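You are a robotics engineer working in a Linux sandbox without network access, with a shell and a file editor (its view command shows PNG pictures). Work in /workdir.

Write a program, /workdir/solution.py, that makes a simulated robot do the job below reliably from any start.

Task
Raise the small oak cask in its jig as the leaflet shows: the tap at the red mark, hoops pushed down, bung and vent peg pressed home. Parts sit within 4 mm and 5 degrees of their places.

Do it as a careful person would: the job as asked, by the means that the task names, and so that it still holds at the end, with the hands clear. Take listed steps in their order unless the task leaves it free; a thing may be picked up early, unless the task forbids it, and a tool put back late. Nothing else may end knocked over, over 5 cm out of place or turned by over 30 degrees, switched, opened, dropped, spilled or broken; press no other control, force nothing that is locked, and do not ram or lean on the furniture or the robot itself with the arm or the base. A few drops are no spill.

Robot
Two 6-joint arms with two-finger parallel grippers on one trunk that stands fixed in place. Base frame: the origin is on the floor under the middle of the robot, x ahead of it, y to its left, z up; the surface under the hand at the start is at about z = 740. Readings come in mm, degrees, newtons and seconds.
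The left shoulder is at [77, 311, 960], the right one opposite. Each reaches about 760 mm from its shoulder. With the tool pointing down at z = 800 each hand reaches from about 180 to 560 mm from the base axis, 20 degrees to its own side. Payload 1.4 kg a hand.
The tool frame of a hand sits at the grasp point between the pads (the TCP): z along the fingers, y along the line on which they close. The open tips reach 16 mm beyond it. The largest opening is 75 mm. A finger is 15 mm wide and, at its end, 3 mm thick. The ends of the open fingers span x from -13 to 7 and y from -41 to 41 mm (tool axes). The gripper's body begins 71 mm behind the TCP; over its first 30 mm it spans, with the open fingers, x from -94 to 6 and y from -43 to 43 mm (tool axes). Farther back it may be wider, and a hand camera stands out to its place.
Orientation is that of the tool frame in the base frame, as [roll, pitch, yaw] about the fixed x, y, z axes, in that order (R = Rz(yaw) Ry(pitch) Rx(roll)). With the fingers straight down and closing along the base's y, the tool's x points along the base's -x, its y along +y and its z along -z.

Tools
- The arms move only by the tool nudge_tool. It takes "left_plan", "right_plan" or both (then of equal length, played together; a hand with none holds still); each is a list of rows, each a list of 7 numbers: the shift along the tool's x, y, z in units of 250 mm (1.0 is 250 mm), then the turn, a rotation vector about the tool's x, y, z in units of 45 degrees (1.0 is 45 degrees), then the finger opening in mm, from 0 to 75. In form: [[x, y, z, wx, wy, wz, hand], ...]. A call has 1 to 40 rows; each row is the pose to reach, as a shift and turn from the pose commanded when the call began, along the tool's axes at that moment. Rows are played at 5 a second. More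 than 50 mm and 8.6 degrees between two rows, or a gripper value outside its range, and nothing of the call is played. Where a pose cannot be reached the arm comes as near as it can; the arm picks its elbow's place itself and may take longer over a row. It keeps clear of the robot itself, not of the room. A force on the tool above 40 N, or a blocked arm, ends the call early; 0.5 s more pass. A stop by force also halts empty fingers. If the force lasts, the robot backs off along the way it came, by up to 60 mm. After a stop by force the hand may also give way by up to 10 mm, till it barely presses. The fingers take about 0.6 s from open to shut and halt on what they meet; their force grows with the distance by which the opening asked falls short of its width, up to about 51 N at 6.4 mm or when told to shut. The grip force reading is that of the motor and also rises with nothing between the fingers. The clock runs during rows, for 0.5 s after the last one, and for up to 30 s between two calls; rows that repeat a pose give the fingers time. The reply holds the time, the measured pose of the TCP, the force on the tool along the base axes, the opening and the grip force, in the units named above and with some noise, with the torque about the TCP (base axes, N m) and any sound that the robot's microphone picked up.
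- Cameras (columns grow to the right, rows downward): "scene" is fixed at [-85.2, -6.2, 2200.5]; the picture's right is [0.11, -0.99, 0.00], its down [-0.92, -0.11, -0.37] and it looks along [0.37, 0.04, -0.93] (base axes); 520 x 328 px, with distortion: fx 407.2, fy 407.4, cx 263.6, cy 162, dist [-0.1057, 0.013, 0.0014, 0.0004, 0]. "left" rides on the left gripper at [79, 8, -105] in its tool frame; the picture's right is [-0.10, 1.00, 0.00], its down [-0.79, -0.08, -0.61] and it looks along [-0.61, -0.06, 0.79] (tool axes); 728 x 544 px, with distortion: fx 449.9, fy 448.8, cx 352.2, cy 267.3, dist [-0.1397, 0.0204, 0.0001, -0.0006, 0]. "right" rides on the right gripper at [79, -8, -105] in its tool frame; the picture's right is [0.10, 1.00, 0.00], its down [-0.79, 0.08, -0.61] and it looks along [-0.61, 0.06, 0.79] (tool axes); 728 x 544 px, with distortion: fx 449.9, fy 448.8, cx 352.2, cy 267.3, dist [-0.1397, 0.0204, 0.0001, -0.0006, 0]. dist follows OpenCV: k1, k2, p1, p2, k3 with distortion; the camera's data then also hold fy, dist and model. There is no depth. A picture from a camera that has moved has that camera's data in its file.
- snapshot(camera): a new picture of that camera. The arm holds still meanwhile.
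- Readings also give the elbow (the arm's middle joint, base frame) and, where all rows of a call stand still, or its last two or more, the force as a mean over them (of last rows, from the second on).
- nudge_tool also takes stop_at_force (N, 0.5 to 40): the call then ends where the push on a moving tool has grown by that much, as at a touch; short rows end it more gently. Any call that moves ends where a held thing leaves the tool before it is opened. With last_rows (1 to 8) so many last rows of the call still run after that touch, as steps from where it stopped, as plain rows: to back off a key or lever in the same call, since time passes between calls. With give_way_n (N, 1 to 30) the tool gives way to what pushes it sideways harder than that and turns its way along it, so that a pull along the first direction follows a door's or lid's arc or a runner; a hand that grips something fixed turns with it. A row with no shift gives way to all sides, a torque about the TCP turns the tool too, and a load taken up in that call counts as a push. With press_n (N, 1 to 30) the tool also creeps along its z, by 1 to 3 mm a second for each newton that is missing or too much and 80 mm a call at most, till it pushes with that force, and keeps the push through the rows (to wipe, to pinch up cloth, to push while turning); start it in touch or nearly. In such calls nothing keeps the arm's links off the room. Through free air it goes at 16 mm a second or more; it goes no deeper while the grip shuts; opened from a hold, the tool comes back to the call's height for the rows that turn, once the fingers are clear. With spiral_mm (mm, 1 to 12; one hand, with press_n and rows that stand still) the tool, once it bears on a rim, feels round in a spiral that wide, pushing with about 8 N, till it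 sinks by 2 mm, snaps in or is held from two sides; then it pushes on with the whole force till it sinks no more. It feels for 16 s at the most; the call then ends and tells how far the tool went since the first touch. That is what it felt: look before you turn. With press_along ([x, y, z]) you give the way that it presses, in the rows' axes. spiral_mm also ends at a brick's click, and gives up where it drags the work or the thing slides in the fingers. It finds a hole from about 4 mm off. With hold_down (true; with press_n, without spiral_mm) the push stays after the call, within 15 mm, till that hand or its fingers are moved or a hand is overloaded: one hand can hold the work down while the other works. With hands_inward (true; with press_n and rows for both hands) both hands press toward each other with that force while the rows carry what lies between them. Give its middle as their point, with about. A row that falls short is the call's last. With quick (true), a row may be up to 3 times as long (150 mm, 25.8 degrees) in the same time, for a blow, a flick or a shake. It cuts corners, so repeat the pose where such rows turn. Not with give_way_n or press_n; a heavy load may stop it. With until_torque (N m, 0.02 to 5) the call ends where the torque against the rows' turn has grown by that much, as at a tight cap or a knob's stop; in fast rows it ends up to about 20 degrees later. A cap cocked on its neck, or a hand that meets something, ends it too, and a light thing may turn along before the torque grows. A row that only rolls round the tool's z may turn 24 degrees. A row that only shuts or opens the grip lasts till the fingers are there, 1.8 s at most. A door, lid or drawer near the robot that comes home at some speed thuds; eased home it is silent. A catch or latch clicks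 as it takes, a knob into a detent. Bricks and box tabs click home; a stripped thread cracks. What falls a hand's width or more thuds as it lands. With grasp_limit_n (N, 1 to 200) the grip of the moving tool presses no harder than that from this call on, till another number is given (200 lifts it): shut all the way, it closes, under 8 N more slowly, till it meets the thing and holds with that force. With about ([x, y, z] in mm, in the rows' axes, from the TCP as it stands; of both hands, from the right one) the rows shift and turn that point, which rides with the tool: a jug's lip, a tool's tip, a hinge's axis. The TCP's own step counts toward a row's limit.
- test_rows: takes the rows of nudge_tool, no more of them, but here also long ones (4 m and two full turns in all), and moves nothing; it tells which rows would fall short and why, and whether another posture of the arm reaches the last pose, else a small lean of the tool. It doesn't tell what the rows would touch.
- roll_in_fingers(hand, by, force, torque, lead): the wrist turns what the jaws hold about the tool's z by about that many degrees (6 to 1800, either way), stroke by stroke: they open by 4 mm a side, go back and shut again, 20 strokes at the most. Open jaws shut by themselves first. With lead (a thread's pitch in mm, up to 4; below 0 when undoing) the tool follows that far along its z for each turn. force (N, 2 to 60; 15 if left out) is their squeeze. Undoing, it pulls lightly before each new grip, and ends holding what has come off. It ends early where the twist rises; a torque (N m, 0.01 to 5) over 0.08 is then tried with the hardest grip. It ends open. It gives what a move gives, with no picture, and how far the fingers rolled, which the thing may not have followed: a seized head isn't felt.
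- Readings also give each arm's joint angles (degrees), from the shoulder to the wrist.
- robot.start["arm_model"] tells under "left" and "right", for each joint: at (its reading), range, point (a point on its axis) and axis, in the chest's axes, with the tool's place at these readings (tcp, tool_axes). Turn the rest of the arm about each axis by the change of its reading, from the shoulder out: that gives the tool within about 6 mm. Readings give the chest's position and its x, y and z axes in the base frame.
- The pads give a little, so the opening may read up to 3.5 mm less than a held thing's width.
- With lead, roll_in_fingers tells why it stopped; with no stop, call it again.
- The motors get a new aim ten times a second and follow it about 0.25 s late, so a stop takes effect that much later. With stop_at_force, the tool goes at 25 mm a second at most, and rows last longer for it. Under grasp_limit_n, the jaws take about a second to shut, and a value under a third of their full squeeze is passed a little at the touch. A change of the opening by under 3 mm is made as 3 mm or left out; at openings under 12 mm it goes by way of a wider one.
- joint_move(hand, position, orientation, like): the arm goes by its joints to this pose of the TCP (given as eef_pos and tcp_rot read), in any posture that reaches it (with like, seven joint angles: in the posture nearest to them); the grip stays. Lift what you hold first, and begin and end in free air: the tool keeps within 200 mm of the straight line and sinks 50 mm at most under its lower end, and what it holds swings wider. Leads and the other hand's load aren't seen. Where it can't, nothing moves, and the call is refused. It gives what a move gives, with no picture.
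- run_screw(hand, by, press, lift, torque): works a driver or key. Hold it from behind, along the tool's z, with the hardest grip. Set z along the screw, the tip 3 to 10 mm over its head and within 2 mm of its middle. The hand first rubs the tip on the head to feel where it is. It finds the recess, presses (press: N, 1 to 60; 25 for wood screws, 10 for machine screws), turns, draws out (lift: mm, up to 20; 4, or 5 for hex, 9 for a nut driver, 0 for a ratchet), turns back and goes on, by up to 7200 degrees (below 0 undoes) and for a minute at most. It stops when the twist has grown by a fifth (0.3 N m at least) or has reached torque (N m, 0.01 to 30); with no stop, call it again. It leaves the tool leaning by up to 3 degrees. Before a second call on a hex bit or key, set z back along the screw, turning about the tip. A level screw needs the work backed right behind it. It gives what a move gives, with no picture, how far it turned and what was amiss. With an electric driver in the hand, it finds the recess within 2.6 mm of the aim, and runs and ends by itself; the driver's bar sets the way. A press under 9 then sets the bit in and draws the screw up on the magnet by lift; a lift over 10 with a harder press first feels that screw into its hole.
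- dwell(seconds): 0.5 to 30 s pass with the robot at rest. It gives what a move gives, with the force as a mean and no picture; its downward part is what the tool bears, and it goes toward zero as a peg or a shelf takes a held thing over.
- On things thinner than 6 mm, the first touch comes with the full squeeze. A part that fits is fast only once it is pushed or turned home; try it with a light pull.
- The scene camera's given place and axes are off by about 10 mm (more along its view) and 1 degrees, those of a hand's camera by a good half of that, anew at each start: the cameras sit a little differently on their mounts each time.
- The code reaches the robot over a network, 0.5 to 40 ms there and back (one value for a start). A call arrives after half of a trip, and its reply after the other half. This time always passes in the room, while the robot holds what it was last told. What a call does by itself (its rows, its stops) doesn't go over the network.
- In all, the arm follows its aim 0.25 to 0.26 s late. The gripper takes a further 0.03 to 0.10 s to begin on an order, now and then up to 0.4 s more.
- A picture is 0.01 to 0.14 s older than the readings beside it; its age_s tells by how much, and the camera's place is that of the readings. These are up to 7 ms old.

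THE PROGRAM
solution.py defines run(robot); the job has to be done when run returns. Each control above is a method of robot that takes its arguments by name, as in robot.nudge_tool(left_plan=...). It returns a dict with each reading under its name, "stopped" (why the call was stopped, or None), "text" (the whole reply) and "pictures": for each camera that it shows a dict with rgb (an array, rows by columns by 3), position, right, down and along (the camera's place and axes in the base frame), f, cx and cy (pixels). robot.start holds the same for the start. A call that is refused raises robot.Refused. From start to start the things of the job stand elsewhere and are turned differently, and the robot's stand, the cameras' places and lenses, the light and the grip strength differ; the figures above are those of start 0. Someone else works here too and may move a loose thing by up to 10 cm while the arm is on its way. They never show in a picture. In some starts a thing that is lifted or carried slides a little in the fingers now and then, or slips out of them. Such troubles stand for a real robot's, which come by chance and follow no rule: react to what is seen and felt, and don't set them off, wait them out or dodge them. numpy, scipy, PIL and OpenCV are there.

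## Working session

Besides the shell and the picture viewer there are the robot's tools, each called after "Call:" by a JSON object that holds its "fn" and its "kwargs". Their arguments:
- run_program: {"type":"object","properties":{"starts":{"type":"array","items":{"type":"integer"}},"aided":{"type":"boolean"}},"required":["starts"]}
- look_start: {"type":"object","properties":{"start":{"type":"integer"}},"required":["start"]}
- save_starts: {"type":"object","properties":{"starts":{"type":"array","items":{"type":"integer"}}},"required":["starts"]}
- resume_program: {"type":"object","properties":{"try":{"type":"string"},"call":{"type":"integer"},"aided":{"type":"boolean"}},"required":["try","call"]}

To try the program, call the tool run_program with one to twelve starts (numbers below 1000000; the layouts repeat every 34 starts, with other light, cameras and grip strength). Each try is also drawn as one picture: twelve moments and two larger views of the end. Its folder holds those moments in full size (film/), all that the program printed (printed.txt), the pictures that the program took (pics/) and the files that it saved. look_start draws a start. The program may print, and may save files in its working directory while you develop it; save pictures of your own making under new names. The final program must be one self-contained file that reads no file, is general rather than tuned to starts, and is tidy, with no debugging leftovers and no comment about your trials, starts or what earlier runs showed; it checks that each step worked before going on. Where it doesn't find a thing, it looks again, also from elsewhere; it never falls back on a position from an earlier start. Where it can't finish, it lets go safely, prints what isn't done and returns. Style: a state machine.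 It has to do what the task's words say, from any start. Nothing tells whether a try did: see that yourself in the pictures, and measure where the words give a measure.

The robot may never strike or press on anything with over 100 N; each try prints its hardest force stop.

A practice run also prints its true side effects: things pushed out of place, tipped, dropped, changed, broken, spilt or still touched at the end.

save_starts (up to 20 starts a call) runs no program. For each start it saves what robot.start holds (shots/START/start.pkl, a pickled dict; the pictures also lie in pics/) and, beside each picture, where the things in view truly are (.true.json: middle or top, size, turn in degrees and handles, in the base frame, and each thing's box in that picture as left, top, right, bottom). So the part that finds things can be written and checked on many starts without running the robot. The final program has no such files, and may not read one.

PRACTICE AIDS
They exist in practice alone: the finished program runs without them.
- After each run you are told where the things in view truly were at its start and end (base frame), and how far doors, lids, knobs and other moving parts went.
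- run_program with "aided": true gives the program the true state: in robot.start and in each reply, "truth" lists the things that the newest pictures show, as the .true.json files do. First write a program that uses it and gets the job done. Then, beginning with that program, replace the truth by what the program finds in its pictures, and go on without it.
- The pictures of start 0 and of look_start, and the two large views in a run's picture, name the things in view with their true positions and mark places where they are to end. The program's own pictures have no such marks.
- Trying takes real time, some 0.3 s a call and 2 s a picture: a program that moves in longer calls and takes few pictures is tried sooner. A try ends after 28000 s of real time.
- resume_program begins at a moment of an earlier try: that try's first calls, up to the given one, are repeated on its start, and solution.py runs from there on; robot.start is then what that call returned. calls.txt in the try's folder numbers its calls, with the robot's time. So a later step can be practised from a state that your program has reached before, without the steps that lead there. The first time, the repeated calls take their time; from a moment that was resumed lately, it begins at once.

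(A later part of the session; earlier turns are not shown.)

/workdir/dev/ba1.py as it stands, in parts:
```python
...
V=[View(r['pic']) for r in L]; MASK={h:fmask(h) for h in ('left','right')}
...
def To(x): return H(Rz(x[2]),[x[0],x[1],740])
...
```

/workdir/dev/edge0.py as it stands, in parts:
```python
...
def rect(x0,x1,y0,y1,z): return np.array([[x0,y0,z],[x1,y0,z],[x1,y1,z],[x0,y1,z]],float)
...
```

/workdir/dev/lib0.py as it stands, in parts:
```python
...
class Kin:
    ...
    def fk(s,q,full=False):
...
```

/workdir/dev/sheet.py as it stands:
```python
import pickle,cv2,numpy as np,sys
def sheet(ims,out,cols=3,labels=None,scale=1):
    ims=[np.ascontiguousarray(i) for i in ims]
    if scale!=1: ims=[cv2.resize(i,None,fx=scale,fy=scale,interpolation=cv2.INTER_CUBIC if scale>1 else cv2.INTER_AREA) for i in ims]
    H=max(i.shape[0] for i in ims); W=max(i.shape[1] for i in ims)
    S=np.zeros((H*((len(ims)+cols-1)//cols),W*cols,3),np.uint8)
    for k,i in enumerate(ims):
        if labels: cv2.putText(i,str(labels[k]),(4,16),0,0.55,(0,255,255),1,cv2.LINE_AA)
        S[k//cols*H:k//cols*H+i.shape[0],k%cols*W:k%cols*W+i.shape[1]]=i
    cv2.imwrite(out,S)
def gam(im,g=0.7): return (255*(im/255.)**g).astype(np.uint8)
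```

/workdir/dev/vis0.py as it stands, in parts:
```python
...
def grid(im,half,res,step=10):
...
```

```bash
cd /workdir; cat dev/ba1.py dev/ba2.py dev/errm2.py dev/bafinger.py; ls runs/006_start0 runs/006_start0/pics | head -30; ls pics
```

```text
import sys; sys.path.insert(0,'dev')
from shapes0 import *
from sheet import sheet
from scipy.ndimage import gaussian_filter1d
np.set_printoptions(precision=2,suppress=True,linewidth=200)
L=pickle.load(open('runs/006_start0/log.pkl','rb'))[:55]
V=[View(r['pic']) for r in L]; MASK={h:fmask(h) for h in ('left','right')}
OBJ={'jig':(jig,[492,93,0]),'hoop1':(hoop,[601,271,0]),'hoop2':(hoop,[625,475,0]),'copper':(lambda g:hoop(g,'c'),[702,-276,0]),'bottom':(bottom,[641,84,-83]),'head':(head,[581,-72,0]),
     'rackL':(rack,[416+3,404-1,-110]),'rackR':(rack,[347+3,-106+1,-73]),'tray':(tray,[505+18*np.cos(np.radians(-31)),-397+18*np.sin(np.radians(-31)),-31])}
def To(x): return H(Rz(x[2]),[x[0],x[1],740])
def collect(v,Tc,items,mask,Lp):
    out=[]
    for k,(sh,T) in enumerate(items):
        i,u,n=visible(v,Tc,sh,T,items,mask)
        if len(i)<5: continue
        r,d,M=profile(v,u,n,sh.W[i],Lp); off,st=peaks(r,d,M,sh.W[i],Lp)
        out.append((k,i,u,n,off,st,r))
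    return out
def mix(res,st,sig):
    w=np.minimum(st/0.12,1)*np.exp(-0.5*(res/sig)**2); return w/(w.sum(1,keepdims=True)+0.15)
def fitcam(v,Tc,items,mask,coarse=True):
    T0=v.T
    if coarse:
        C=collect(v,Tc,items,mask,45)
        if not C: return Tc,0
        X=np.concatenate([app(items[c[0]][1],items[c[0]][0].X[c[1]]) for c in C]); u,n,r=[np.concatenate([c[j] for c in C]) for j in (2,3,6)]
        r=gaussian_filter1d(np.minimum(r,0.2),2.5,axis=1); best=(-1,)
        for rz in np.arange(-4,4.1,1.):
          for dz in (-8,0,8):
            b=((v.proj(X,Tc@tw([0,0,dz,0,0,rz]))-u)*n).sum(1)
            jx=((v.proj(X,Tc@tw([0,0,0,1,0,0]))-u)*n).sum(1); jy=((v.proj(X,Tc@tw([0,0,0,0,1,0]))-u)*n).sum(1)
            gx,gy=[a.ravel() for a in np.meshgrid(np.arange(-5,5,.3),np.arange(-5,5,.3))]
            o=np.clip((b+gx[:,None]*jx+gy[:,None]*jy).round().astype(int)+45,0,90)
            sc=r[np.arange(len(u)),o].sum(1); k=sc.argmax()
            if sc[k]>best[0]: best=(sc[k],[0,0,dz,gx[k],gy[k],rz])
        Tc=Tc@tw(best[1])
    for Lp,sigs in ((14,(6,5,4,3)),(8,(3,2,1.5,1.2))):
        C=collect(v,Tc,items,mask,Lp)
        if not C: return Tc,0
        X=np.concatenate([app(items[c[0]][1],items[c[0]][0].X[c[1]]) for c in C]); u,n,off,st=[np.concatenate([c[j] for c in C]) for j in (2,3,4,5)]
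        for sig in sigs:
          for it in range(2):
            f=lambda T:((v.proj(X,T)-u)*n).sum(1); f0=f(Tc)
            J=np.stack([(f(Tc@tw(e*1e-2))-f0)*100 for e in np.eye(6)],1)
            res=off-f0[:,None]; w=mix(res,st,sig); P=np.diag(1/np.array([12,12,12,3,3,3.])**2)
            A=(J.T*w.sum(1))@J/sig**2/3+P; b=J.T@(w*res).sum(1)/sig**2/3-P@untw(inv(T0)@Tc)
            Tc=Tc@tw(np.linalg.solve(A,b))
    return Tc,w.sum()/len(w)
if __name__=='__main__':
    items=[(f(G),To(x)) for f,x in OBJ.values()]; TC=[]
    for k,(v,r) in enumerate(zip(V,L)):
        Tc,q=fitcam(v,v.T,items,MASK[r['cam']]); TC.append(Tc); print(k,r['cam'],r['name'],untw(inv(v.T)@Tc),round(q,2))
    pickle.dump(TC,open('dev/tc1.pkl','wb'))
    idx=[3,6,10,15,20,23,28,37,44]
    sheet([draw(V[i],TC[i],items,MASK[L[i]['cam']])[:400,100:630] for i in idx],'pics/a.png',3,idx)
from ba1 import *
import json
def run_ba(V,L,TC,OBJ,G,free,prior,rounds,use=None,masks=None):
    names=list(OBJ); X0={n:np.array(OBJ[n][1],float) for n in names}; XO={n:X0[n].copy() for n in names}; G0=dict(G)
    use=list(range(len(V))) if use is None else use
    for Lp,sig in rounds:
        items=[(OBJ[n][0](G),To(XO[n])) for n in names]
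        dsh={}
        for p in free:
            g=dict(G); g[p]+=0.01
            for k,n in enumerate(names):
                d=(OBJ[n][0](g).X-items[k][0].X)*100
                if np.abs(d).max()>1e-6: dsh[p,k]=d
        ng=len(free)+3*len(names); N=ng+6*len(V); A=np.zeros((N,N)); b=np.zeros(N); stat={}
        for vi in range(len(V)):
            v=V[vi]; Tc=TC[vi]; c0=ng+6*vi
            P=np.diag(1/np.array([12,12,12,3,3,3.])**2); A[c0:c0+6,c0:c0+6]+=P; b[c0:c0+6]-=P@untw(inv(v.T)@Tc)
            if vi not in use: continue
            for k,i,u,n,off,st,r in collect(v,Tc,items,MASK[L[vi]['cam']] if masks is None else masks[vi],Lp):
                sh,T=items[k]; f=lambda X,T1,T2:((v.proj(app(T1,X),T2)-u)*n).sum(1)*100
                cols=[];J=[]
                for j,p in enumerate(free):
                    if (p,k) in dsh: cols.append(j); J.append(f(sh.X[i]+dsh[p,k][i]*0.01,T,Tc))
                for j in range(3): cols.append(len(free)+3*k+j); J.append(f(sh.X[i],To(XO[names[k]]+np.eye(3)[j]*0.01),Tc))
                for j in range(6): cols.append(c0+j); J.append(f(sh.X[i],T,Tc@tw(np.eye(6)[j]*0.01)))
                J=np.stack(J,1); w=mix(off,st,sig)
                A[np.ix_(cols,cols)]+=(J.T*w.sum(1))@J/max(sig/2,0.7)**2/3; b[cols]+=J.T@(w*off).sum(1)/max(sig/2,0.7)**2/3
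                for t,ww,oo in zip(np.array(sh.tag)[i],w,off): stat.setdefault((names[k],t),[]).append((ww.sum(),(ww*oo).sum(),(ww*oo*oo).sum()))
        for j,p in enumerate(free): A[j,j]+=1/25; b[j]-=(G[p]-G0[p])/25
        for k,n in enumerate(names):
            for j in range(3):
                c=len(free)+3*k+j; s=prior[n][j]; A[c,c]+=1/s**2; b[c]-=(XO[n][j]-X0[n][j])/s**2
        d=np.linalg.solve(A,b)*(1.5 if sig>1.3 else 1)
        for j,p in enumerate(free): G[p]+=d[j]
        for k,n in enumerate(names): XO[n]+=d[len(free)+3*k:][:3]
        for vi in range(len(V)): TC[vi]=TC[vi]@tw(d[ng+6*vi:][:6])
    C=np.linalg.inv(A); sd=np.sqrt(np.diag(C))
    print(' '.join(f'{p}={G[p]:.2f}({sd[j]:.2f})' for j,p in enumerate(free)))
    for n in names: print(n,XO[n],X0[n])
    for k,s in stat.items():
        s=np.array(s); print(k,len(s),'w %.2f mean %.2f rms %.2f'%(s[:,0].mean(),s[:,1].sum()/s[:,0].sum(),np.sqrt(s[:,2].sum()/s[:,0].sum())))
    return XO,[C[ng+6*i:ng+6*i+6,ng+6*i:ng+6*i+6] for i in range(len(V))]
if __name__=='__main__':
    G.update(kl=137.,kx0=-27.,kx1=27.,kz=24.,tl=49.,tw=21.)
    OBJ['tray']=(tray,[505+22*np.cos(np.radians(-31)),-397+22*np.sin(np.radians(-31)),-31])
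    items=[(f(G),To(x)) for f,x in OBJ.values()]
    TC=[fitcam(v,v.T,items,MASK[r['cam']])[0] for v,r in zip(V,L)]
    free='jx0 jx1 jy jz ri ro rz dr dz mx0 mx1 my mz hr ht cr ct br bz bl bw er ez eb ei kl kx1 kz tl tw tz'.split()
    prior={n:(.3,.3,.5) for n in OBJ}; prior.update(jig=(10,10,5),rackL=(5,5,.4),rackR=(5,5,.4),tray=(5,5,3))
    XO,C=run_ba(V,L,TC,OBJ,G,free,prior,[(12,5)]*3+[(10,3)]*4+[(8,2)]*5+[(6,1.2)]*6)
    pickle.dump((TC,C,XO,G),open('dev/tc2.pkl','wb'))
    items=[(OBJ[n][0](G),To(XO[n])) for n in OBJ]
    idx=[3,6,22,24,25,49,52,45,47]
    sheet([draw(V[i],TC[i],items,MASK[L[i]['cam']])[:400,100:630] for i in idx],'pics/a.png',3,idx)
exec(open('dev/errm.py').read().split("for h in ('left','right'):")[0])
for h in ('left','right'):
    K=Kin(s,h); idx=[i for i,r in enumerate(L) if r['cam']==h]
    Tr=[View(L[i]['pic']).T@inv(mount(h)) for i in idx]
    Te=[H(Rot.from_euler('xyz',L[i][h+'_tcp_rot'],degrees=True).as_matrix(),L[i][h+'_eef_pos']) for i in idx]
    D=np.array([a[:3,3]-b[:3,3] for a,b in zip(Tr,Te)]); print(h,'cam-eef in base',D.mean(0),D.std(0))
    Q0=[np.radians(L[i][h+'_joint angles'])[K.IDX] for i in idx]
    D=np.array([K.fk(q)[0]-b[:3,3] for q,b in zip(Q0,Te)]); print(h,'fk-eef in base',D.mean(0),D.std(0))
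    Q=[K.ik(T[:3,3],T[:3,:3],q)[0] for T,q in zip(Te,Q0)]
    TAU=np.array([grav(K,q) for q in Q])
    # direction of last motion
    SG=np.sign(np.diff(np.r_[[K.q0],Q],axis=0))
    W=[np.linalg.cholesky(np.linalg.inv(C[i]+np.diag([.2,.2,.2,.03,.03,.03])**2)).T for i in idx]
    def model(x,k,use):
        x=x.reshape(-1,6)*np.array(use)[:,None]
        dq=x[0]+x[2]*TAU[k]+x[3]*np.tanh(TAU[k]/0.05)+x[5]*SG[k]+x[7]*np.sin(Q[k])+x[8]*np.cos(Q[k])
        p,R=K.fk(Q[k]+np.radians(dq))
        B=H(None,K.pt[0]); 
        T=B@tw(x[4])@inv(B)@H(R,p)
        T=H(None,x[6][:3]*(p-[450,0,850])/300)@T
        return T@mount(h)@tw(x[1])
    for use in ((1,1,0,0,1,0,0,0,0),(1,1,1,0,1,0,0,0,0),(1,1,1,1,1,0,0,0,0),(1,1,1,0,1,1,0,0,0),(1,1,1,0,1,0,1,0,0),(1,1,1,0,1,0,0,1,1),(1,1,1,1,1,1,1,1,1)):
        f=lambda x:np.concatenate([W[k]@untw(inv(TC[i])@model(x,k,use)) for k,i in enumerate(idx)]+[x/4])
        r=least_squares(f,np.zeros(54),loss='soft_l1',max_nfev=25)
        E=np.array([untw(inv(TC[i])@model(r.x,k,use)) for k,i in enumerate(idx)])
        print(h,use,'cost',r.cost.round(1),'medabs',np.median(np.abs(E),0))
        if sum(use) in (4,9):print(r.x.reshape(-1,6)[np.array(use)>0])
import sys; sys.path.insert(0,'dev')
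from shapes0 import *
from sheet import *
from scipy.ndimage import gaussian_filter1d
np.set_printoptions(precision=2,suppress=True,linewidth=200)
OUT=np.array([[6,1.6,15.],[6,3.5,5],[6.5,7.5,-15],[7,16,-36],[8,24,-57]])
BACK=np.array([[-5,0,15.],[-13,0,6],[-23,.3,-8],[-34,1,-25],[-45,2,-42]])
TIP=np.array([[5,0,15.5],[5,1.6,15.5]])
P0=np.r_[OUT.ravel(),BACK.ravel(),15.5]
FW=np.array([-.6,-.4,0])
def edges(P,w):
    O=P[:15].reshape(5,3); B=P[15:30].reshape(5,3); s=Shape()
    for sg in (1,-1):
        m=lambda X:(X+[0,w/2,0])*[1,sg,1]
        for a,b in zip(m(O),m(O)[1:]): s.line(a,b,6,[0,-sg,0],FW,'o',1.5)
        if w>45:
            for a,b in zip(m(B),m(B)[1:]): s.line(a,b,6,[0,sg,0],FW,'b',1.5)
        s.line(*m(np.array([[5.5,0,P[30]],[5.5,1.4,P[30]]])),3,[0,0,-1],FW,'t',0.4)
    return s
cams=[]
for st in (0,4):
    L=pickle.load(open(f'runs/007_start{st}/log.pkl','rb'))
    for h,k0 in (('left',0),('right',15)):
        vs=[]
        for k in range(k0,k0+15,3):
            pic=dict(L[k]['pic']); pic['rgb']=np.mean([r['pic']['rgb'] for r in L[k:k+3]],0); vs.append((View(pic),L[k][h+'_width']))
        cams.append((h,vs))
for i in range(34):
    if i in (0,4): continue
    s=pickle.load(open(f'shots/{i}/start.pkl','rb'))
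    for h in ('left','right'): cams.append((h,[(View(s['pictures'][h]),s[h+'_width'])]))
SG=np.array([3,3,3,.6,.6,.6]); rng=np.random.default_rng(0)
def obs(v,T,sh,Lp):
    i,u,n=visible(v,T,sh,np.eye(4),[],None); k=u[:,1]<425; i,u,n=i[k],u[k],n[k]
    r,d,M=profile(v,u,n,sh.W[i],Lp); return (i,u,n,r,*peaks(r,d,M,sh.W[i],Lp))
def mix(res,st,sig):
    w=np.minimum(st/0.12,1)*np.exp(-0.5*(res/sig)**2); return w/(w.sum(1,keepdims=True)+0.15)
X=[]
for h,vs in cams:
    v,w=vs[0]; sh=edges(P0,w); x=np.zeros(6)
    for sc,bl in ((1.3,4),(.5,3),(.25,2)):
        T=mount(h)@tw(x); i,u,n,r,_,_=obs(v,T,sh,45)
        J=np.stack([((v.proj(sh.X[i],T@tw(e*.01))-u)*n).sum(1)*100 for e in np.eye(6)],1)
        Z=rng.normal(size=(20000,6))*SG*sc; r=gaussian_filter1d(np.minimum(r,.2),bl,axis=1)
        s=r[np.arange(len(u)),np.clip((Z@J.T).round().astype(int)+45,0,90)].sum(1)-0.02*(((Z+x)/SG)**2).sum(1); x=x+Z[s.argmax()]
    X.append(x)
P=P0.copy()
for Lp,sig in [(12,4)]*4+[(8,2.5)]*4+[(6,1.2)]*8:
    N=len(P)+6*len(cams); A=np.zeros((N,N)); b=np.zeros(N); Q=[]
    for c,(h,vs) in enumerate(cams):
        T=mount(h)@tw(X[c]); cols=list(range(len(P)))+list(range(len(P)+6*c,len(P)+6*c+6))
        for v,w in vs:
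            sh=edges(P,w); i,u,n,r,off,st=obs(v,T,sh,Lp)
            key=round(w/5)
            if c==0: 
                D=globals().setdefault('DD',{}); D[key]=[(edges(P+e*.01,w).X-sh.X) for e in np.eye(len(P))]
            J=np.stack([((v.proj(sh.X[i]+d[i],T)-u)*n).sum(1)*100 for d in DD[key]]+[((v.proj(sh.X[i],mount(h)@tw(X[c]+e*.01))-u)*n).sum(1)*100 for e in np.eye(6)],1)
            ww=mix(off,st,sig); s2=max(sig/2,.6)**2*3
            A[np.ix_(cols,cols)]+=(J.T*ww.sum(1))@J/s2; b[cols]+=J.T@(ww*off).sum(1)/s2
        Q.append(ww.sum(1).mean())
        k=cols[-6:]; A[k,k]+=1/SG**2; b[k]-=X[c]/SG**2
    sp=np.r_[np.tile([2,2,.5],10),2]; k=np.arange(len(P)); A[k,k]+=1/sp**2; b[k]-=(P-P0)/sp**2
    d=np.linalg.solve(A,b); P+=d[:len(P)]; X=[x+d[len(P)+6*c:][:6] for c,x in enumerate(X)]
print(P[:15].reshape(5,3),P[15:30].reshape(5,3),P[30]); X=np.array(X); print(X[:4]); print(X.mean(0),X.std(0)); print(np.array(Q))
C=np.linalg.inv(A); print(np.sqrt(np.diag(C))[31:37],np.sqrt(np.diag(C))[-6:])
ims=[]
for c in (0,1,10,25,*np.argsort(Q)[:2]):
    h,vs=cams[c]; v,w=vs[0]; ims.append(draw(v,mount(h)@tw(X[c]),[(edges(P,w),np.eye(4))],None)[170:450,40:700])
sheet(ims,'pics/a.png',2)
runs/006_start0:
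calls.txt
film
film.png
log.pkl
pics
printed.txt
solution.py

runs/006_start0/pics:
000_left.json
000_left.png
000_right.json
000_right.png
000_scene.json
000_scene.png
003_right.json
003_right.png
007_left.json
007_left.png
012_left.json
012_left.png
017_left.json
017_left.png
021_left.json
021_left.png
024_left.json
024_left.png
028_left.json
028_left.png
a.png
b.png
l0.png
l1.png
l2.png
sc_a.png
```

View /workdir/start0/pics/000_scene.png

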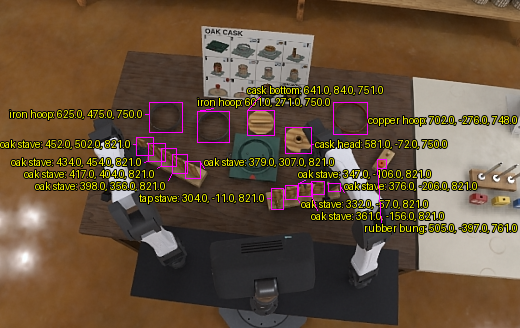

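```bash
cd /workdir; cat > /tmp/v.py <<'E'
import sys; sys.path.insert(0,'dev')
from sheet import *
L=pickle.load(open('runs/006_start0/log.pkl','rb'))
print([(i,r['cam'],r['name']) for i,r in enumerate(L)])
idx=[22,23,24,25,26,48,49,50,51,52,53,54]
sheet([gam(L[i]['pic']['rgb'][:,:,::-1])[:420,60:680] for i in idx],'pics/a.png',3,idx)
E
python /tmp/v.py; python -c "
import cv2
for n in ('l0','l1','l2'): print(cv2.imread('pics/'+n+'.png').shape)"
```

```text
[(0, 'right', 'home'), (1, 'left', 'jig'), (2, 'left', 'jig'), (3, 'left', 'jig'), (4, 'left', 'jig'), (5, 'left', 'jig'), (6, 'left', 'jig'), (7, 'left', 'jig'), (8, 'left', 'jig'), (9, 'left', 'jig'), (10, 'left', 'jig'), (11, 'left', 'jig'), (12, 'left', 'jig'), (13, 'left', 'jig'), (14, 'left', 'jig'), (15, 'left', 'bottom'), (16, 'left', 'bottom'), (17, 'left', 'bottom'), (18, 'left', 'bottom'), (19, 'left', 'hoop'), (20, 'left', 'hoop'), (21, 'left', 'hoop'), (22, 'left', 'rackL'), (23, 'left', 'rackL'), (24, 'left', 'rackL'), (25, 'left', 'rackL'), (26, 'left', 'rackL'), (27, 'left', 'home'), (28, 'right', 'jig'), (29, 'right', 'jig'), (30, 'right', 'jig'), (31, 'right', 'jig'), (32, 'right', 'jig'), (33, 'right', 'jig'), (34, 'right', 'jig'), (35, 'right', 'jig'), (36, 'right', 'head'), (37, 'right', 'head'), (38, 'right', 'head'), (39, 'right', 'head'), (40, 'right', 'copper'), (41, 'right', 'copper'), (42, 'right', 'copper'), (43, 'right', 'bung'), (44, 'right', 'bung'), (45, 'right', 'bung'), (46, 'right', 'bung'), (47, 'right', 'bung'), (48, 'right', 'tap'), (49, 'right', 'tap'), (50, 'right', 'tap'), (51, 'right', 'tap'), (52, 'right', 'tap'), (53, 'right', 'tap'), (54, 'right', 'home'), (55, 'scene', 'scene')]
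(848, 1456, 3)
(1272, 1456, 3)
(1560, 1560, 3)
```

View /workdir/pics/a.png

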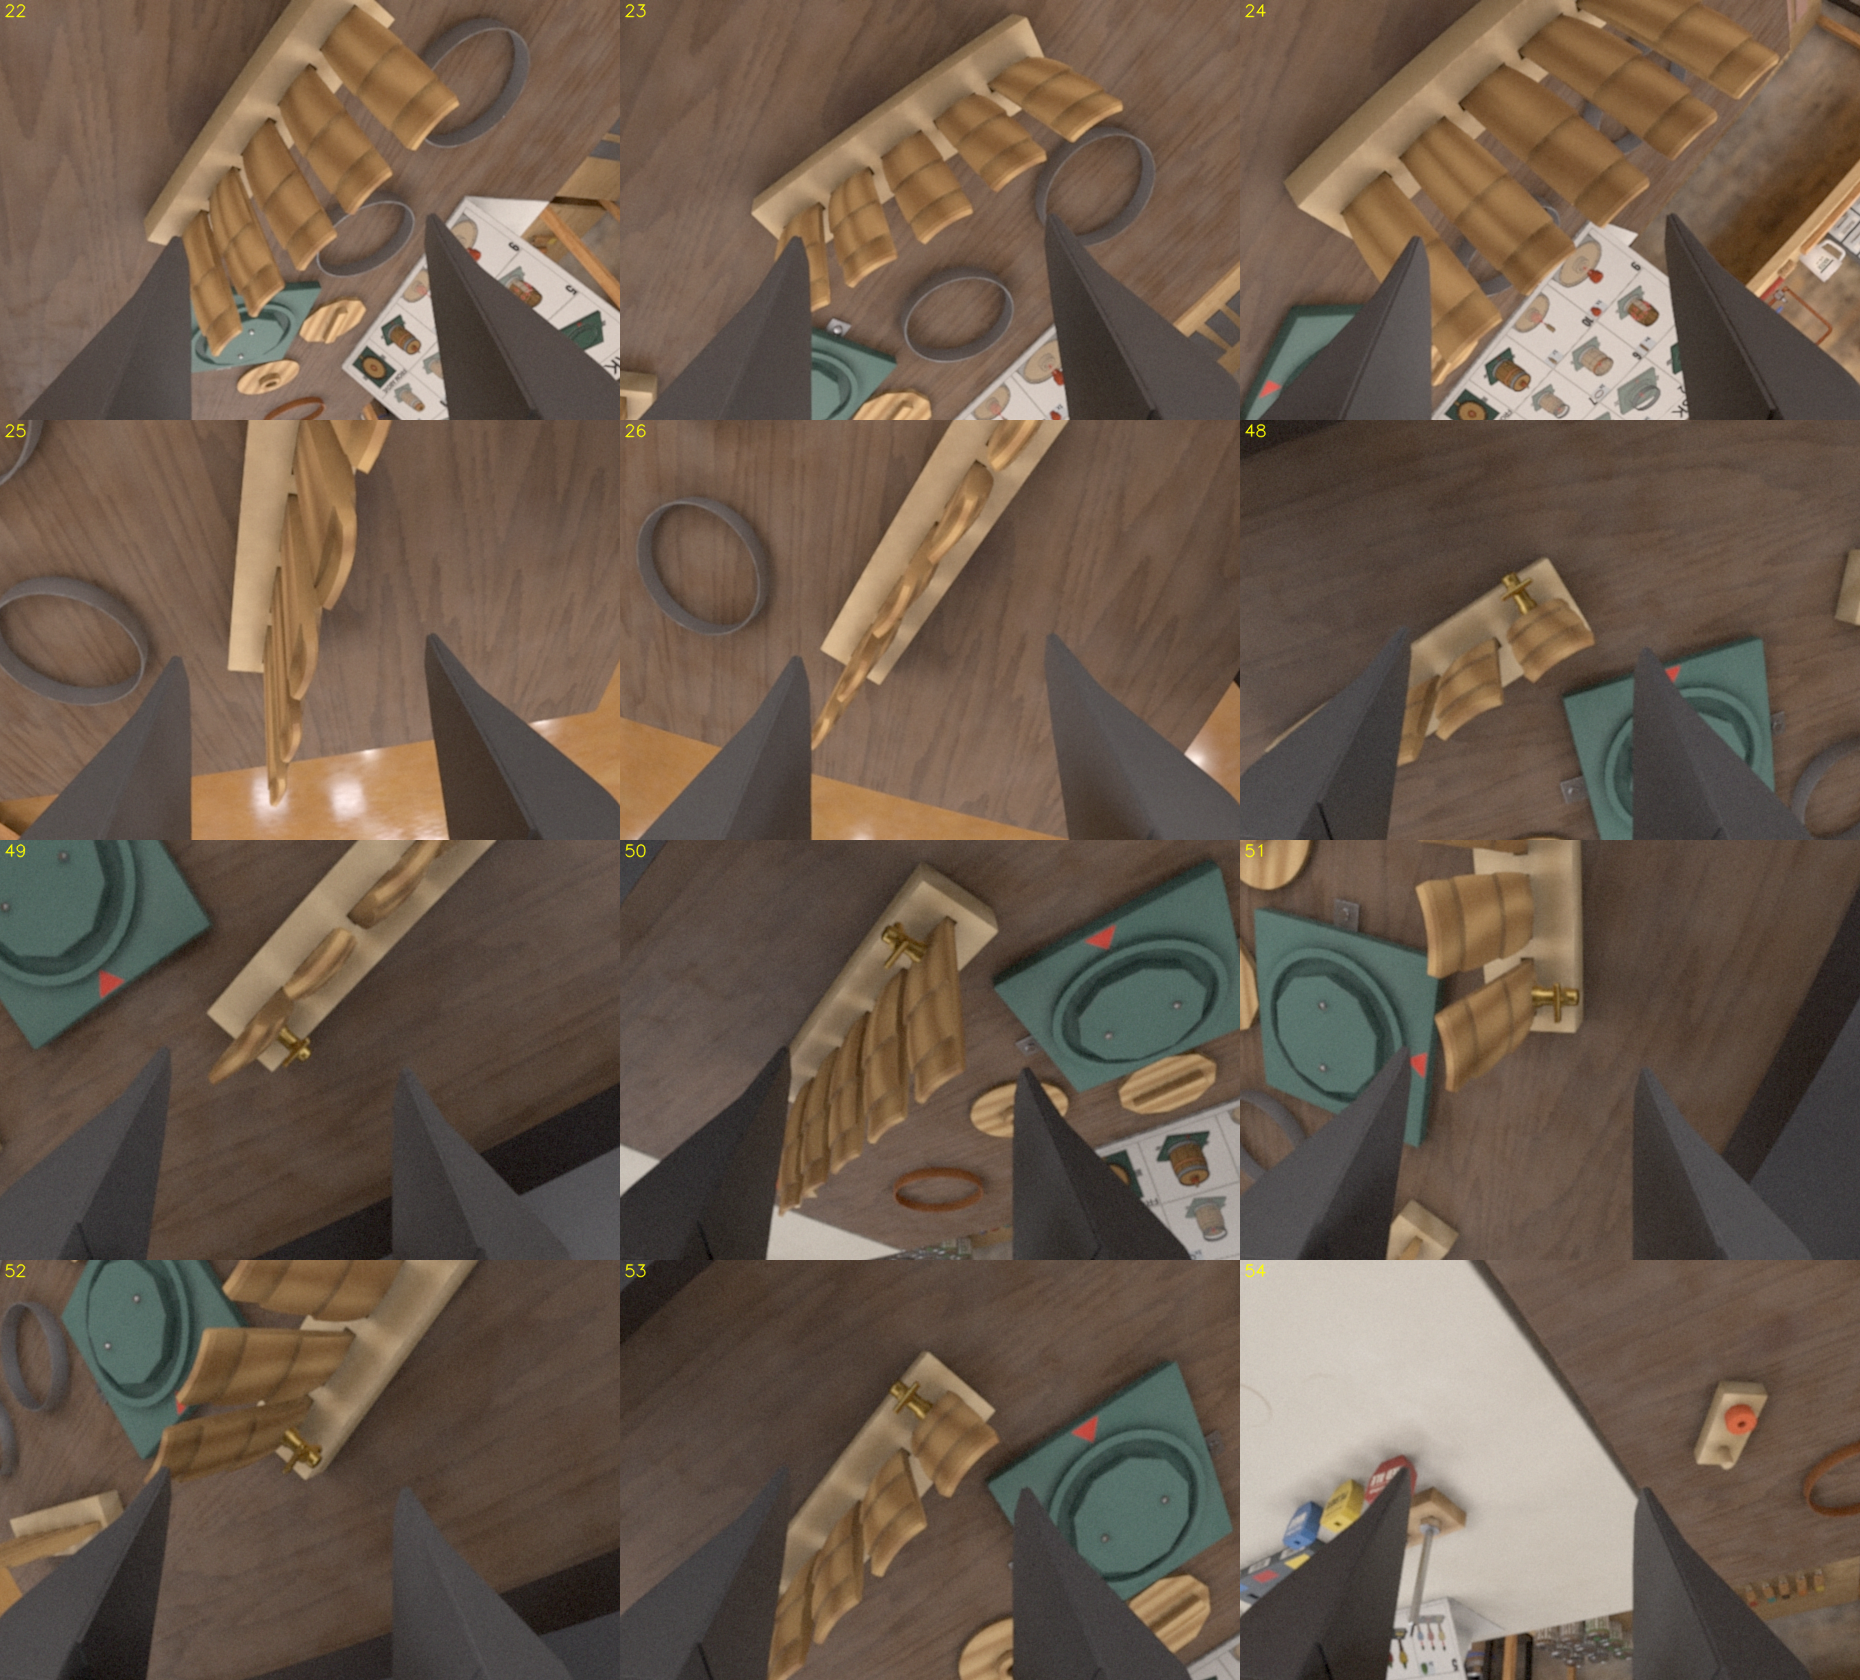

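View /workdir/pics/l1.png

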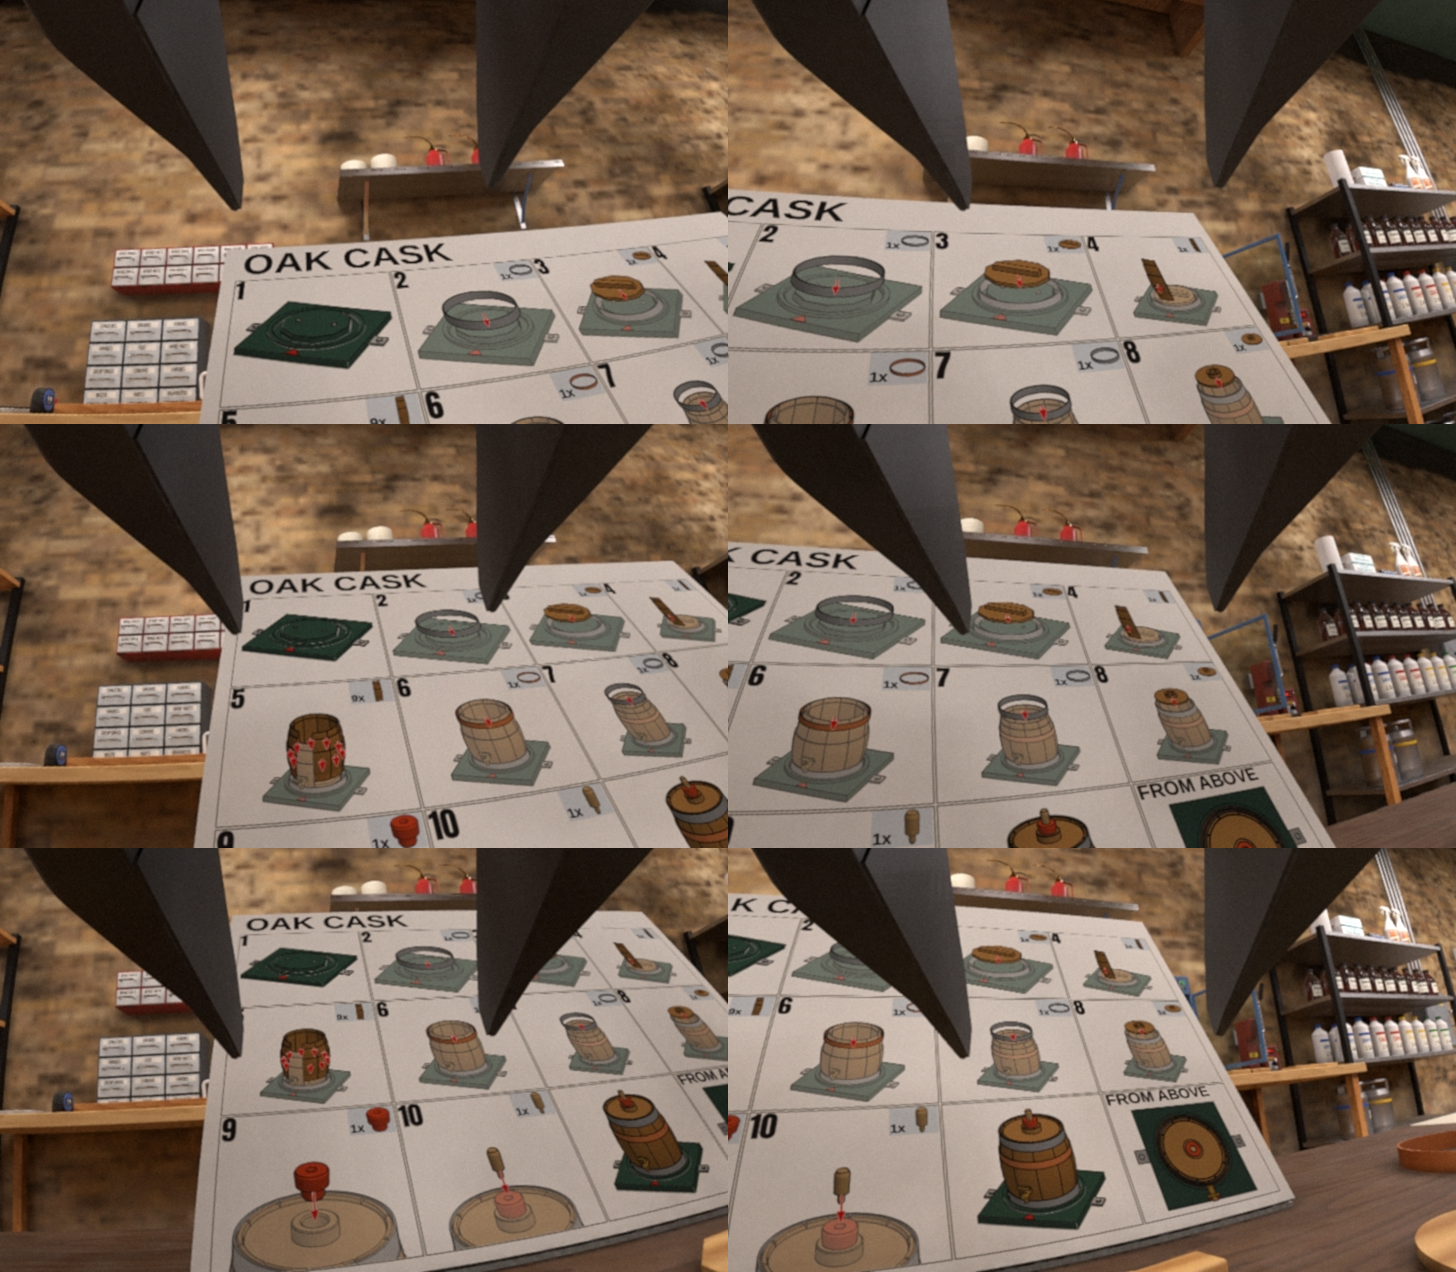

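```bash
cd /workdir; cat > /tmp/v.py <<'E'
import sys; sys.path.insert(0,'dev')
from ba1 import *
from sheet import *
TC,C,XO,G=pickle.load(open('dev/tc2.pkl','rb'))
print(XO); print({k:round(v,2) for k,v in G.items()})
import json,glob
for t in json.load(open(glob.glob('shots/0/pics/*scene.true.json')[0]))['things'] if 0 else []: pass
print(open(glob.glob('shots/0/pics/*scene*true.json')[0]).read()[:1500])
def face(i,rack,k,y,half=85,res=0.25):
    # plane x(along rack)-z at rack y
    F=To(XO[rack])@H(np.array([[0,1,0],[0,0,1],[1,0,0.]]),[k*52,y,81])
    return grid(gam(V[i].rect(F,half,res,TC[i])),half,res)[:,200:480]
ims=[face(22,'rackL',-1,-3),face(24,'rackL',0,-3),face(24,'rackL',1,-3),face(23,'rackL',0,-3),face(52,'rackR',-1,-3),face(51,'rackR',-1,-3)]
sheet(ims,'pics/a.png',6)
E
python /tmp/v.py
```

```text
{'jig': array([489.43,  89.67,   0.01]), 'hoop1': array([601.23, 271.27,  -0.  ]), 'hoop2': array([624.83, 475.59,   0.  ]), 'copper': array([ 702.01, -276.07,    0.  ]), 'bottom': array([641.56,  84.07, -82.76]), 'head': array([580.39, -72.85,  -0.  ]), 'rackL': array([ 415.13,  405.84, -110.47]), 'rackR': array([ 345.23, -107.64,  -73.41]), 'tray': array([ 527.4 , -413.44,  -30.35])}
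{'jx0': np.float64(-95.06), 'jx1': np.float64(90.04), 'jy': np.float64(90.09), 'jz': np.float64(14.09), 'ri': np.float64(67.97), 'ro': np.float64(75.22), 'rz': np.float64(21.88), 'dr': np.float64(55.47), 'dz': np.float64(28.06), 'mx0': np.float64(-93.78), 'mx1': np.float64(-76.03), 'my': np.float64(12.78), 'mz': np.float64(15.31), 'hr': np.float64(64.58), 'ht': np.float64(2.11), 'hh': 20.0, 'cr': np.float64(68.87), 'ct': np.float64(1.24), 'ch': 16.0, 'br': np.float64(55.3), 'bz': np.float64(8.49), 'bl': np.float64(40.03), 'bw': np.float64(8.41), 'bh': 22.0, 'er': np.float64(55.98), 'ez': np.float64(8.49), 'eb': np.float64(18.68), 'eh': 21.0, 'ei': np.float64(10.03), 'kl': np.float64(135.61), 'kx0': -27.0, 'kx1': np.float64(37.27), 'kz': np.float64(26.32), 'sR': 62.3, 'sB': 7.0, 'st': 7.0, 'sa': 17.7, 'sh': 150.0, 'tl': np.float64(50.34), 'tw': np.float64(22.27), 'tz': np.float64(19.24), 'ur': 15.0, 'uh': 34.0, 'uo': -18.0, 'ui': 4.0, 'po': 24.0, 'pr': 5.0, 'ph': 40.0}
{"time_s": 0.0, "things": [{"name": "tap stave", "centre": [304.0, -11.0, 821.0], "size": [43.0, 44.0, 150.0], "yaw": -73.0, "tilt": 1, "foot_top_z": [745.0, 896.0], "box": [271, 188, 283, 209]}, {"name": "oak stave", "centre": [332.0, -57.0, 821.0], "size": [43.0, 17.0, 150.0], "yaw": -73.0, "tilt": 1, "foot_top_z": [746.0, 896.0], "box": [285, 185, 297, 199]}, {"name": "oak stave", "centre": [347.0, -106.0, 821.0], "size": [43.0, 17.0, 150.0], "yaw": -73.0, "tilt": 1, "foot_top_z": [746.0, 896.0], "box": [298, 183, 312, 196]}, {"name": "oak stave", "centre": [361.0, -156.0, 821.0], "size": [43.0, 17.0, 150.0], "yaw": -73.0, "tilt": 1, "foot_top_z": [746.0, 896.0], "box": [311, 181, 324, 194]}, {"name": "oak stave", "centre": [376.0, -206.0, 821.0], "size": [43.0, 17.0, 150.0], "yaw": -73.0, "tilt": 1, "foot_top_z":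 [746.0, 896.0], "box": [328, 183, 340, 191]}, {"name": "oak stave", "centre": [452.0, 502.0, 821.0], "size": [43.0, 17.0, 150.0], "yaw": -110.0, "tilt": 1, "foot_top_z": [746.0, 896.0], "box": [136, 137, 153, 155]}, {"name": "oak stave", "centre": [434.0, 454.0, 821.0], "size": [43.0, 17.0, 150.0], "yaw": -110.0, "tilt": 1, "foot_top_z": [746.0, 896.0], "box": [148, 143, 165, 161]}, {"name": "oak stave", "centre": [417.0, 404.0, 821.0], "size": [43.0, 17.0, 150.0], "yaw": -110.0, "tilt": 0, "foot_top_z": [746.0, 896.0], "box": [161, 148, 176, 166]}, {"name": "oak stave", "centre": [398.0, 356.0, 821.0], "size": [43.0, 17.0, 150.0], "yaw": -110.0, "tilt": 1, "foot
```

View /workdir/pics/a.png

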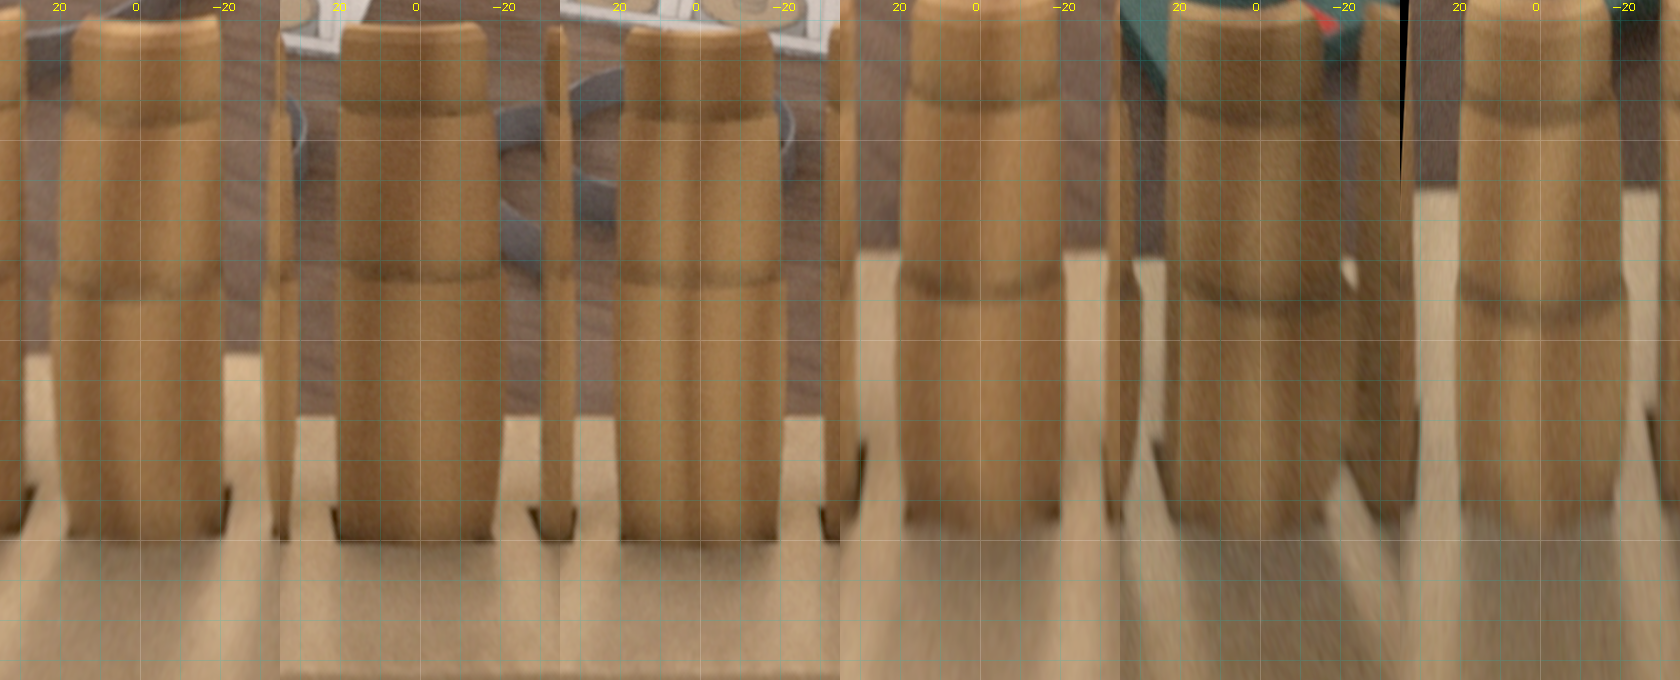

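```bash
cd /workdir; sed -n 105,170p solution.py; cat dev/errm.py | head -22; python - <<'E'
import pickle
c=pickle.load(open('runs/007_start0/ctl.pkl','rb'))
print(type(c),len(c)); x=c[5]
print(x if not isinstance(x,dict) else {k:v for k,v in x.items()})
s=pickle.load(open('shots/0/start.pkl','rb')); print(s['arm_model']['left']); print(s.keys())
E
```

```text
        Rm=Rz(az)@Ry(-rng.uniform(10,40))@DOWN
        if path_ok(K,a,(pm,Rm),truth) and path_ok(K,(pm,Rm),(p,R),truth): return [(pm,Rm),(p,R)]
def lookpose(h,target,dist,az,el,roll,py=170):
    """camera at distance dist from target, looking along heading az, el degrees below the horizon"""
    R=Rz(az)@Ry(el)
    d=R[:,0]
    sg=1 if h=='left' else -1
    c=np.array([79,8*sg,-105.]); al=unit([-0.61,-0.06*sg,0.79]); dn=unit([-0.79,-0.08*sg,-0.61])
    v=unit(al+dn*(py-267)/450); y=unit(np.array([0,1,0])-v*v[1])
    A=np.c_[v,y,np.cross(v,y)]
    Rt=R@Rx(roll)@A.T
    return np.asarray(target,float)-d*dist-Rt@c,Rt
def run(robot):
    b=Bot(robot)
    K={h:Kin(robot.start,h) for h in ('left','right')}
    rng=np.random.default_rng(1)
    out=[]
    def qm(h):
        p,R=b.pose(h); return K[h].ik(p,R,np.radians(b.last[h+'_joint angles'])[K[h].IDX])[0]
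    def play(h,qs,tag):
        p0,R0=b.cmd[h]; rows=[]
        for q in qs:
            p,R=K[h].fk(q); rows.append([float(x) for x in (*(R0.T@(p-p0)/250),*(np.degrees(logr(R0.T@R))/45),75)])
        b.last=robot.nudge_tool(**{h+'_plan':rows}); b.cmd[h]=(p,R)
        q1=qm(h); t=b.last['clock']; txt=b.last['text']
        b.last=robot.dwell(seconds=1.0)
        out.append((h,tag,qs[-1],q1,qm(h),t,b.last[h+'_wrist_force'],b.last[h+'_moment'],'short' in txt))
    for h,sg in (('left',1),('right',-1)):
        for p,R in ((np.array([330,330*sg,1000.]),Rz(0)@Ry(-20)@DOWN),(np.array([520,140*sg,960.]),Rz(-30*sg)@Ry(-35)@DOWN@Rz(30))):
            b.go(h,p,R); q0=K[h].ik(p,R)[0]; q=q0
            for k in range(14):
                qn=q0+np.radians(rng.uniform(-3,3,6))
                play(h,[q+(qn-q)*u for u in (1/3,2/3,1)],'rand'); q=qn
            for d in list(np.arange(0,2.1,.25))+list(np.arange(1.75,-0.1,-.25)):
                qn=q0+np.radians(d); play(h,[(q+qn)/2,qn],'ramp'); q=qn
            for k in range(6):
                qn=q0+np.radians(rng.uniform(-2,2,6)); a=np.radians([1,1,1,2,2,2])
                play(h,[(q+qn)/2,qn]+[qn+a*x for x in (1,1,-.8,-.8,.6,.6,-.45,-.45,.3,.3,-.15,-.15,0)],'dither'); q=qn
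        for w in (75,50,25,8,0):
            for az in (-30,-45,-60):
                p,R=np.array([330,480*sg,1000.]),Rz(-az*sg)@Ry(-30)@DOWN
                b.go(h,p,R,w,hold=3); b.snap(h,'finger%d'%w)
    pickle.dump(out,open('ctl.pkl','wb'))
    b.go('left',np.array([380,110,1010.]),Rz(-40)@Ry(-50)@DOWN,30)
    T=b.cmd['left']
    for az,el,roll in ((50,5,0),(60,30,0),(30,10,0),(90,15,0)):
        p,R=lookpose('right',T[0]+T[1]@[0,0,-50],340,az,el,roll,130)
        q,m=K['right'].ik(p,R); print(p,m)
        if m>2 and low(p,R)>920:
            b.go('right',p,R,75,hold=3); b.snap('right','hand')
    b.save()
import sys; sys.path.insert(0,'dev')
from shapes0 import *
from scipy.optimize import least_squares
np.set_printoptions(precision=2,suppress=True,linewidth=200)
L=pickle.load(open('runs/006_start0/log.pkl','rb'))[:55]
TC,C,XO,G=pickle.load(open('dev/tc2.pkl','rb'))
s=pickle.load(open('shots/0/start.pkl','rb'))
def mount(h):
    sg=1 if h=='left' else -1
    M=np.c_[[-0.0975*sg,0.9952,0],[-0.7873,-0.0771*sg,-0.6122],[-0.6093,-0.0597*sg,0.7907]]
    return H(Rot.from_matrix(M).as_matrix(),[79.2,7.8*sg,-105])
def grav(K,q):
    p,R,A,P=K.fk(q,True)
    # point masses (kg): upper arm, elbow, forearm, wrist, hand
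    pts=[((P[1]+P[2])/2,1.4,1),((P[2]+P[3])/2,1.0,2),((P[3]+P[4])/2,0.47,3),(P[4],0.4,4),(p+R@[-35,0,-100],0.75,5)]
    t=np.zeros(6)
    for x,m,k in pts:
        for j in range(k+1): t[j]+=A[j]@np.cross(x-P[j],[0,0,-9.81*m])/1000
    return t
for h in ('left','right'):
    K=Kin(s,h); idx=[i for i,r in enumerate(L) if r['cam']==h]
    Q=[np.radians(L[i][h+'_joint angles'])[K.IDX] for i in idx]
<class 'list'> 148
('left', 'rand', array([-0.11612535, -0.19367603,  1.89760386,  1.0926586 ,  1.54243854,
       -0.0669789 ]), array([-0.11315473, -0.18479972,  1.90076225,  1.08026135,  1.53149496,
       -0.06532987]), array([-0.11270796, -0.18447104,  1.90049882,  1.08017917,  1.5316463 ,
       -0.06490922]), 15.8, [0.0, 0.9, 0.2], [-0.03, -0.02, -0.01], False)
{'at': [-33.52, 5.58, 0.0, 93.69, 80.75, 90.68, -33.26], 'range': [[-148.0, 173.0], [-88.0, 118.0], [0.0, 0.0], [2.0, 175.0], [-88.0, 88.0], [2.0, 178.0], [-118.0, 118.0]], 'point': [[60.0, 300.0, -40.9], [76.7, 311.0, 0.0], [76.7, 311.0, 0.0], [98.1, 325.2, 262.7], [307.7, 464.0, 282.5], [340.6, 485.9, 208.5], [307.5, 464.4, 173.2]], 'axis': [[0.0, 0.0, -1.0], [-0.5522, 0.8337, 0.0], [0.0, 0.0, 0.0], [-0.5522, 0.8337, 0.0], [-0.5522, 0.8337, 0.0], [0.8337, 0.5522, -0.0002], [0.0067, -0.0098, 0.9999]], 'slides': [False, False, False, False, False, False, False], 'tcp': [262.6, 465.5, 42.5], 'tool_axes': [[-1.0, -0.0045, 0.0067], [-0.0044, 0.9999, 0.0098], [-0.0067, 0.0098, -0.9999]]}
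dict_keys(['stopped', 'text', 'clock', 'left_eef_pos', 'left_tcp_rot', 'left_wrist_force', 'left_moment', 'left_width', 'left_grasp_force', 'left_joint angles', 'left_elbow', 'right_eef_pos', 'right_tcp_rot', 'right_wrist_force', 'right_moment', 'right_width', 'right_grasp_force', 'right_joint angles', 'right_elbow', 'chest position', 'chest axes', 'pictures', 'arm_model'])
```

```bash
cd /workdir; cat > /tmp/v.py <<'E'
import sys; sys.path.insert(0,'dev')
from vis0 import *
from sheet import *
np.set_printoptions(precision=3,suppress=True,linewidth=200)
for st in (0,4):
    c=pickle.load(open(f'runs/007_start{st}/ctl.pkl','rb')); s=pickle.load(open(f'shots/{st}/start.pkl','rb'))
    for h in ('left','right'):
        K=Kin(s,h); E=[];T=[]
        for hh,tag,qc,q1,q2,t,F,M,sh in c:
            if hh!=h or sh: continue
            p,R,A,P=K.fk(q2,True); J=np.r_[np.cross(A,p-P).T/1000,A.T]
            T.append(J.T@np.r_[F,M]); E.append(qc-q2)
        E=np.array(E);T=np.array(T)
        for j in range(6):
            a,b=np.polyfit(E[:,j],T[:,j],1); print(st,h,j,'kp %.1f off %.3f resid %.3f tausd %.3f'%(a,b,np.std(T[:,j]-a*E[:,j]),T[:,j].std()))
L=pickle.load(open('runs/007_start0/log.pkl','rb'))
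print([(i,r['name']) for i,r in enumerate(L)][-5:])
sheet([gam(r['pic']['rgb'][:,:,::-1],.55) for r in L if r['name']=='hand'],'pics/a.png',2)
E
python /tmp/v.py
```

```text
0 left 0 kp 0.1 off -0.019 resid 0.188 tausd 0.188
0 left 1 kp -5.7 off 0.007 resid 0.243 tausd 0.251
0 left 2 kp -26.9 off -0.033 resid 0.262 tausd 0.322
0 left 3 kp -1.2 off -0.013 resid 0.199 tausd 0.199
0 left 4 kp -0.7 off 0.007 resid 0.081 tausd 0.081
0 left 5 kp -2.5 off -0.001 resid 0.038 tausd 0.039
0 right 0 kp -11.4 off 0.013 resid 0.227 tausd 0.231
0 right 1 kp -5.8 off -0.012 resid 0.228 tausd 0.235
0 right 2 kp -22.5 off -0.055 resid 0.277 tausd 0.323
0 right 3 kp -1.9 off -0.007 resid 0.210 tausd 0.211
0 right 4 kp 0.2 off -0.006 resid 0.098 tausd 0.098
0 right 5 kp -2.5 off -0.000 resid 0.033 tausd 0.036
4 left 0 kp -15.7 off 0.002 resid 0.205 tausd 0.215
4 left 1 kp -7.0 off 0.014 resid 0.225 tausd 0.239
4 left 2 kp -21.2 off -0.030 resid 0.249 tausd 0.306
4 left 3 kp -5.0 off 0.005 resid 0.183 tausd 0.186
4 left 4 kp 0.7 off -0.000 resid 0.099 tausd 0.099
4 left 5 kp -1.5 off -0.006 resid 0.033 tausd 0.034
4 right 0 kp -9.0 off -0.006 resid 0.190 tausd 0.194
4 right 1 kp -7.5 off -0.036 resid 0.233 tausd 0.243
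4 right 2 kp -20.6 off -0.062 resid 0.281 tausd 0.324
4 right 3 kp -1.8 off 0.020 resid 0.196 tausd 0.196
4 right 4 kp 0.4 off 0.000 resid 0.083 tausd 0.083
4 right 5 kp -3.5 off -0.001 resid 0.034 tausd 0.038
[(29, 'finger0'), (30, 'hand'), (31, 'hand'), (32, 'hand'), (33, 'hand')]
```

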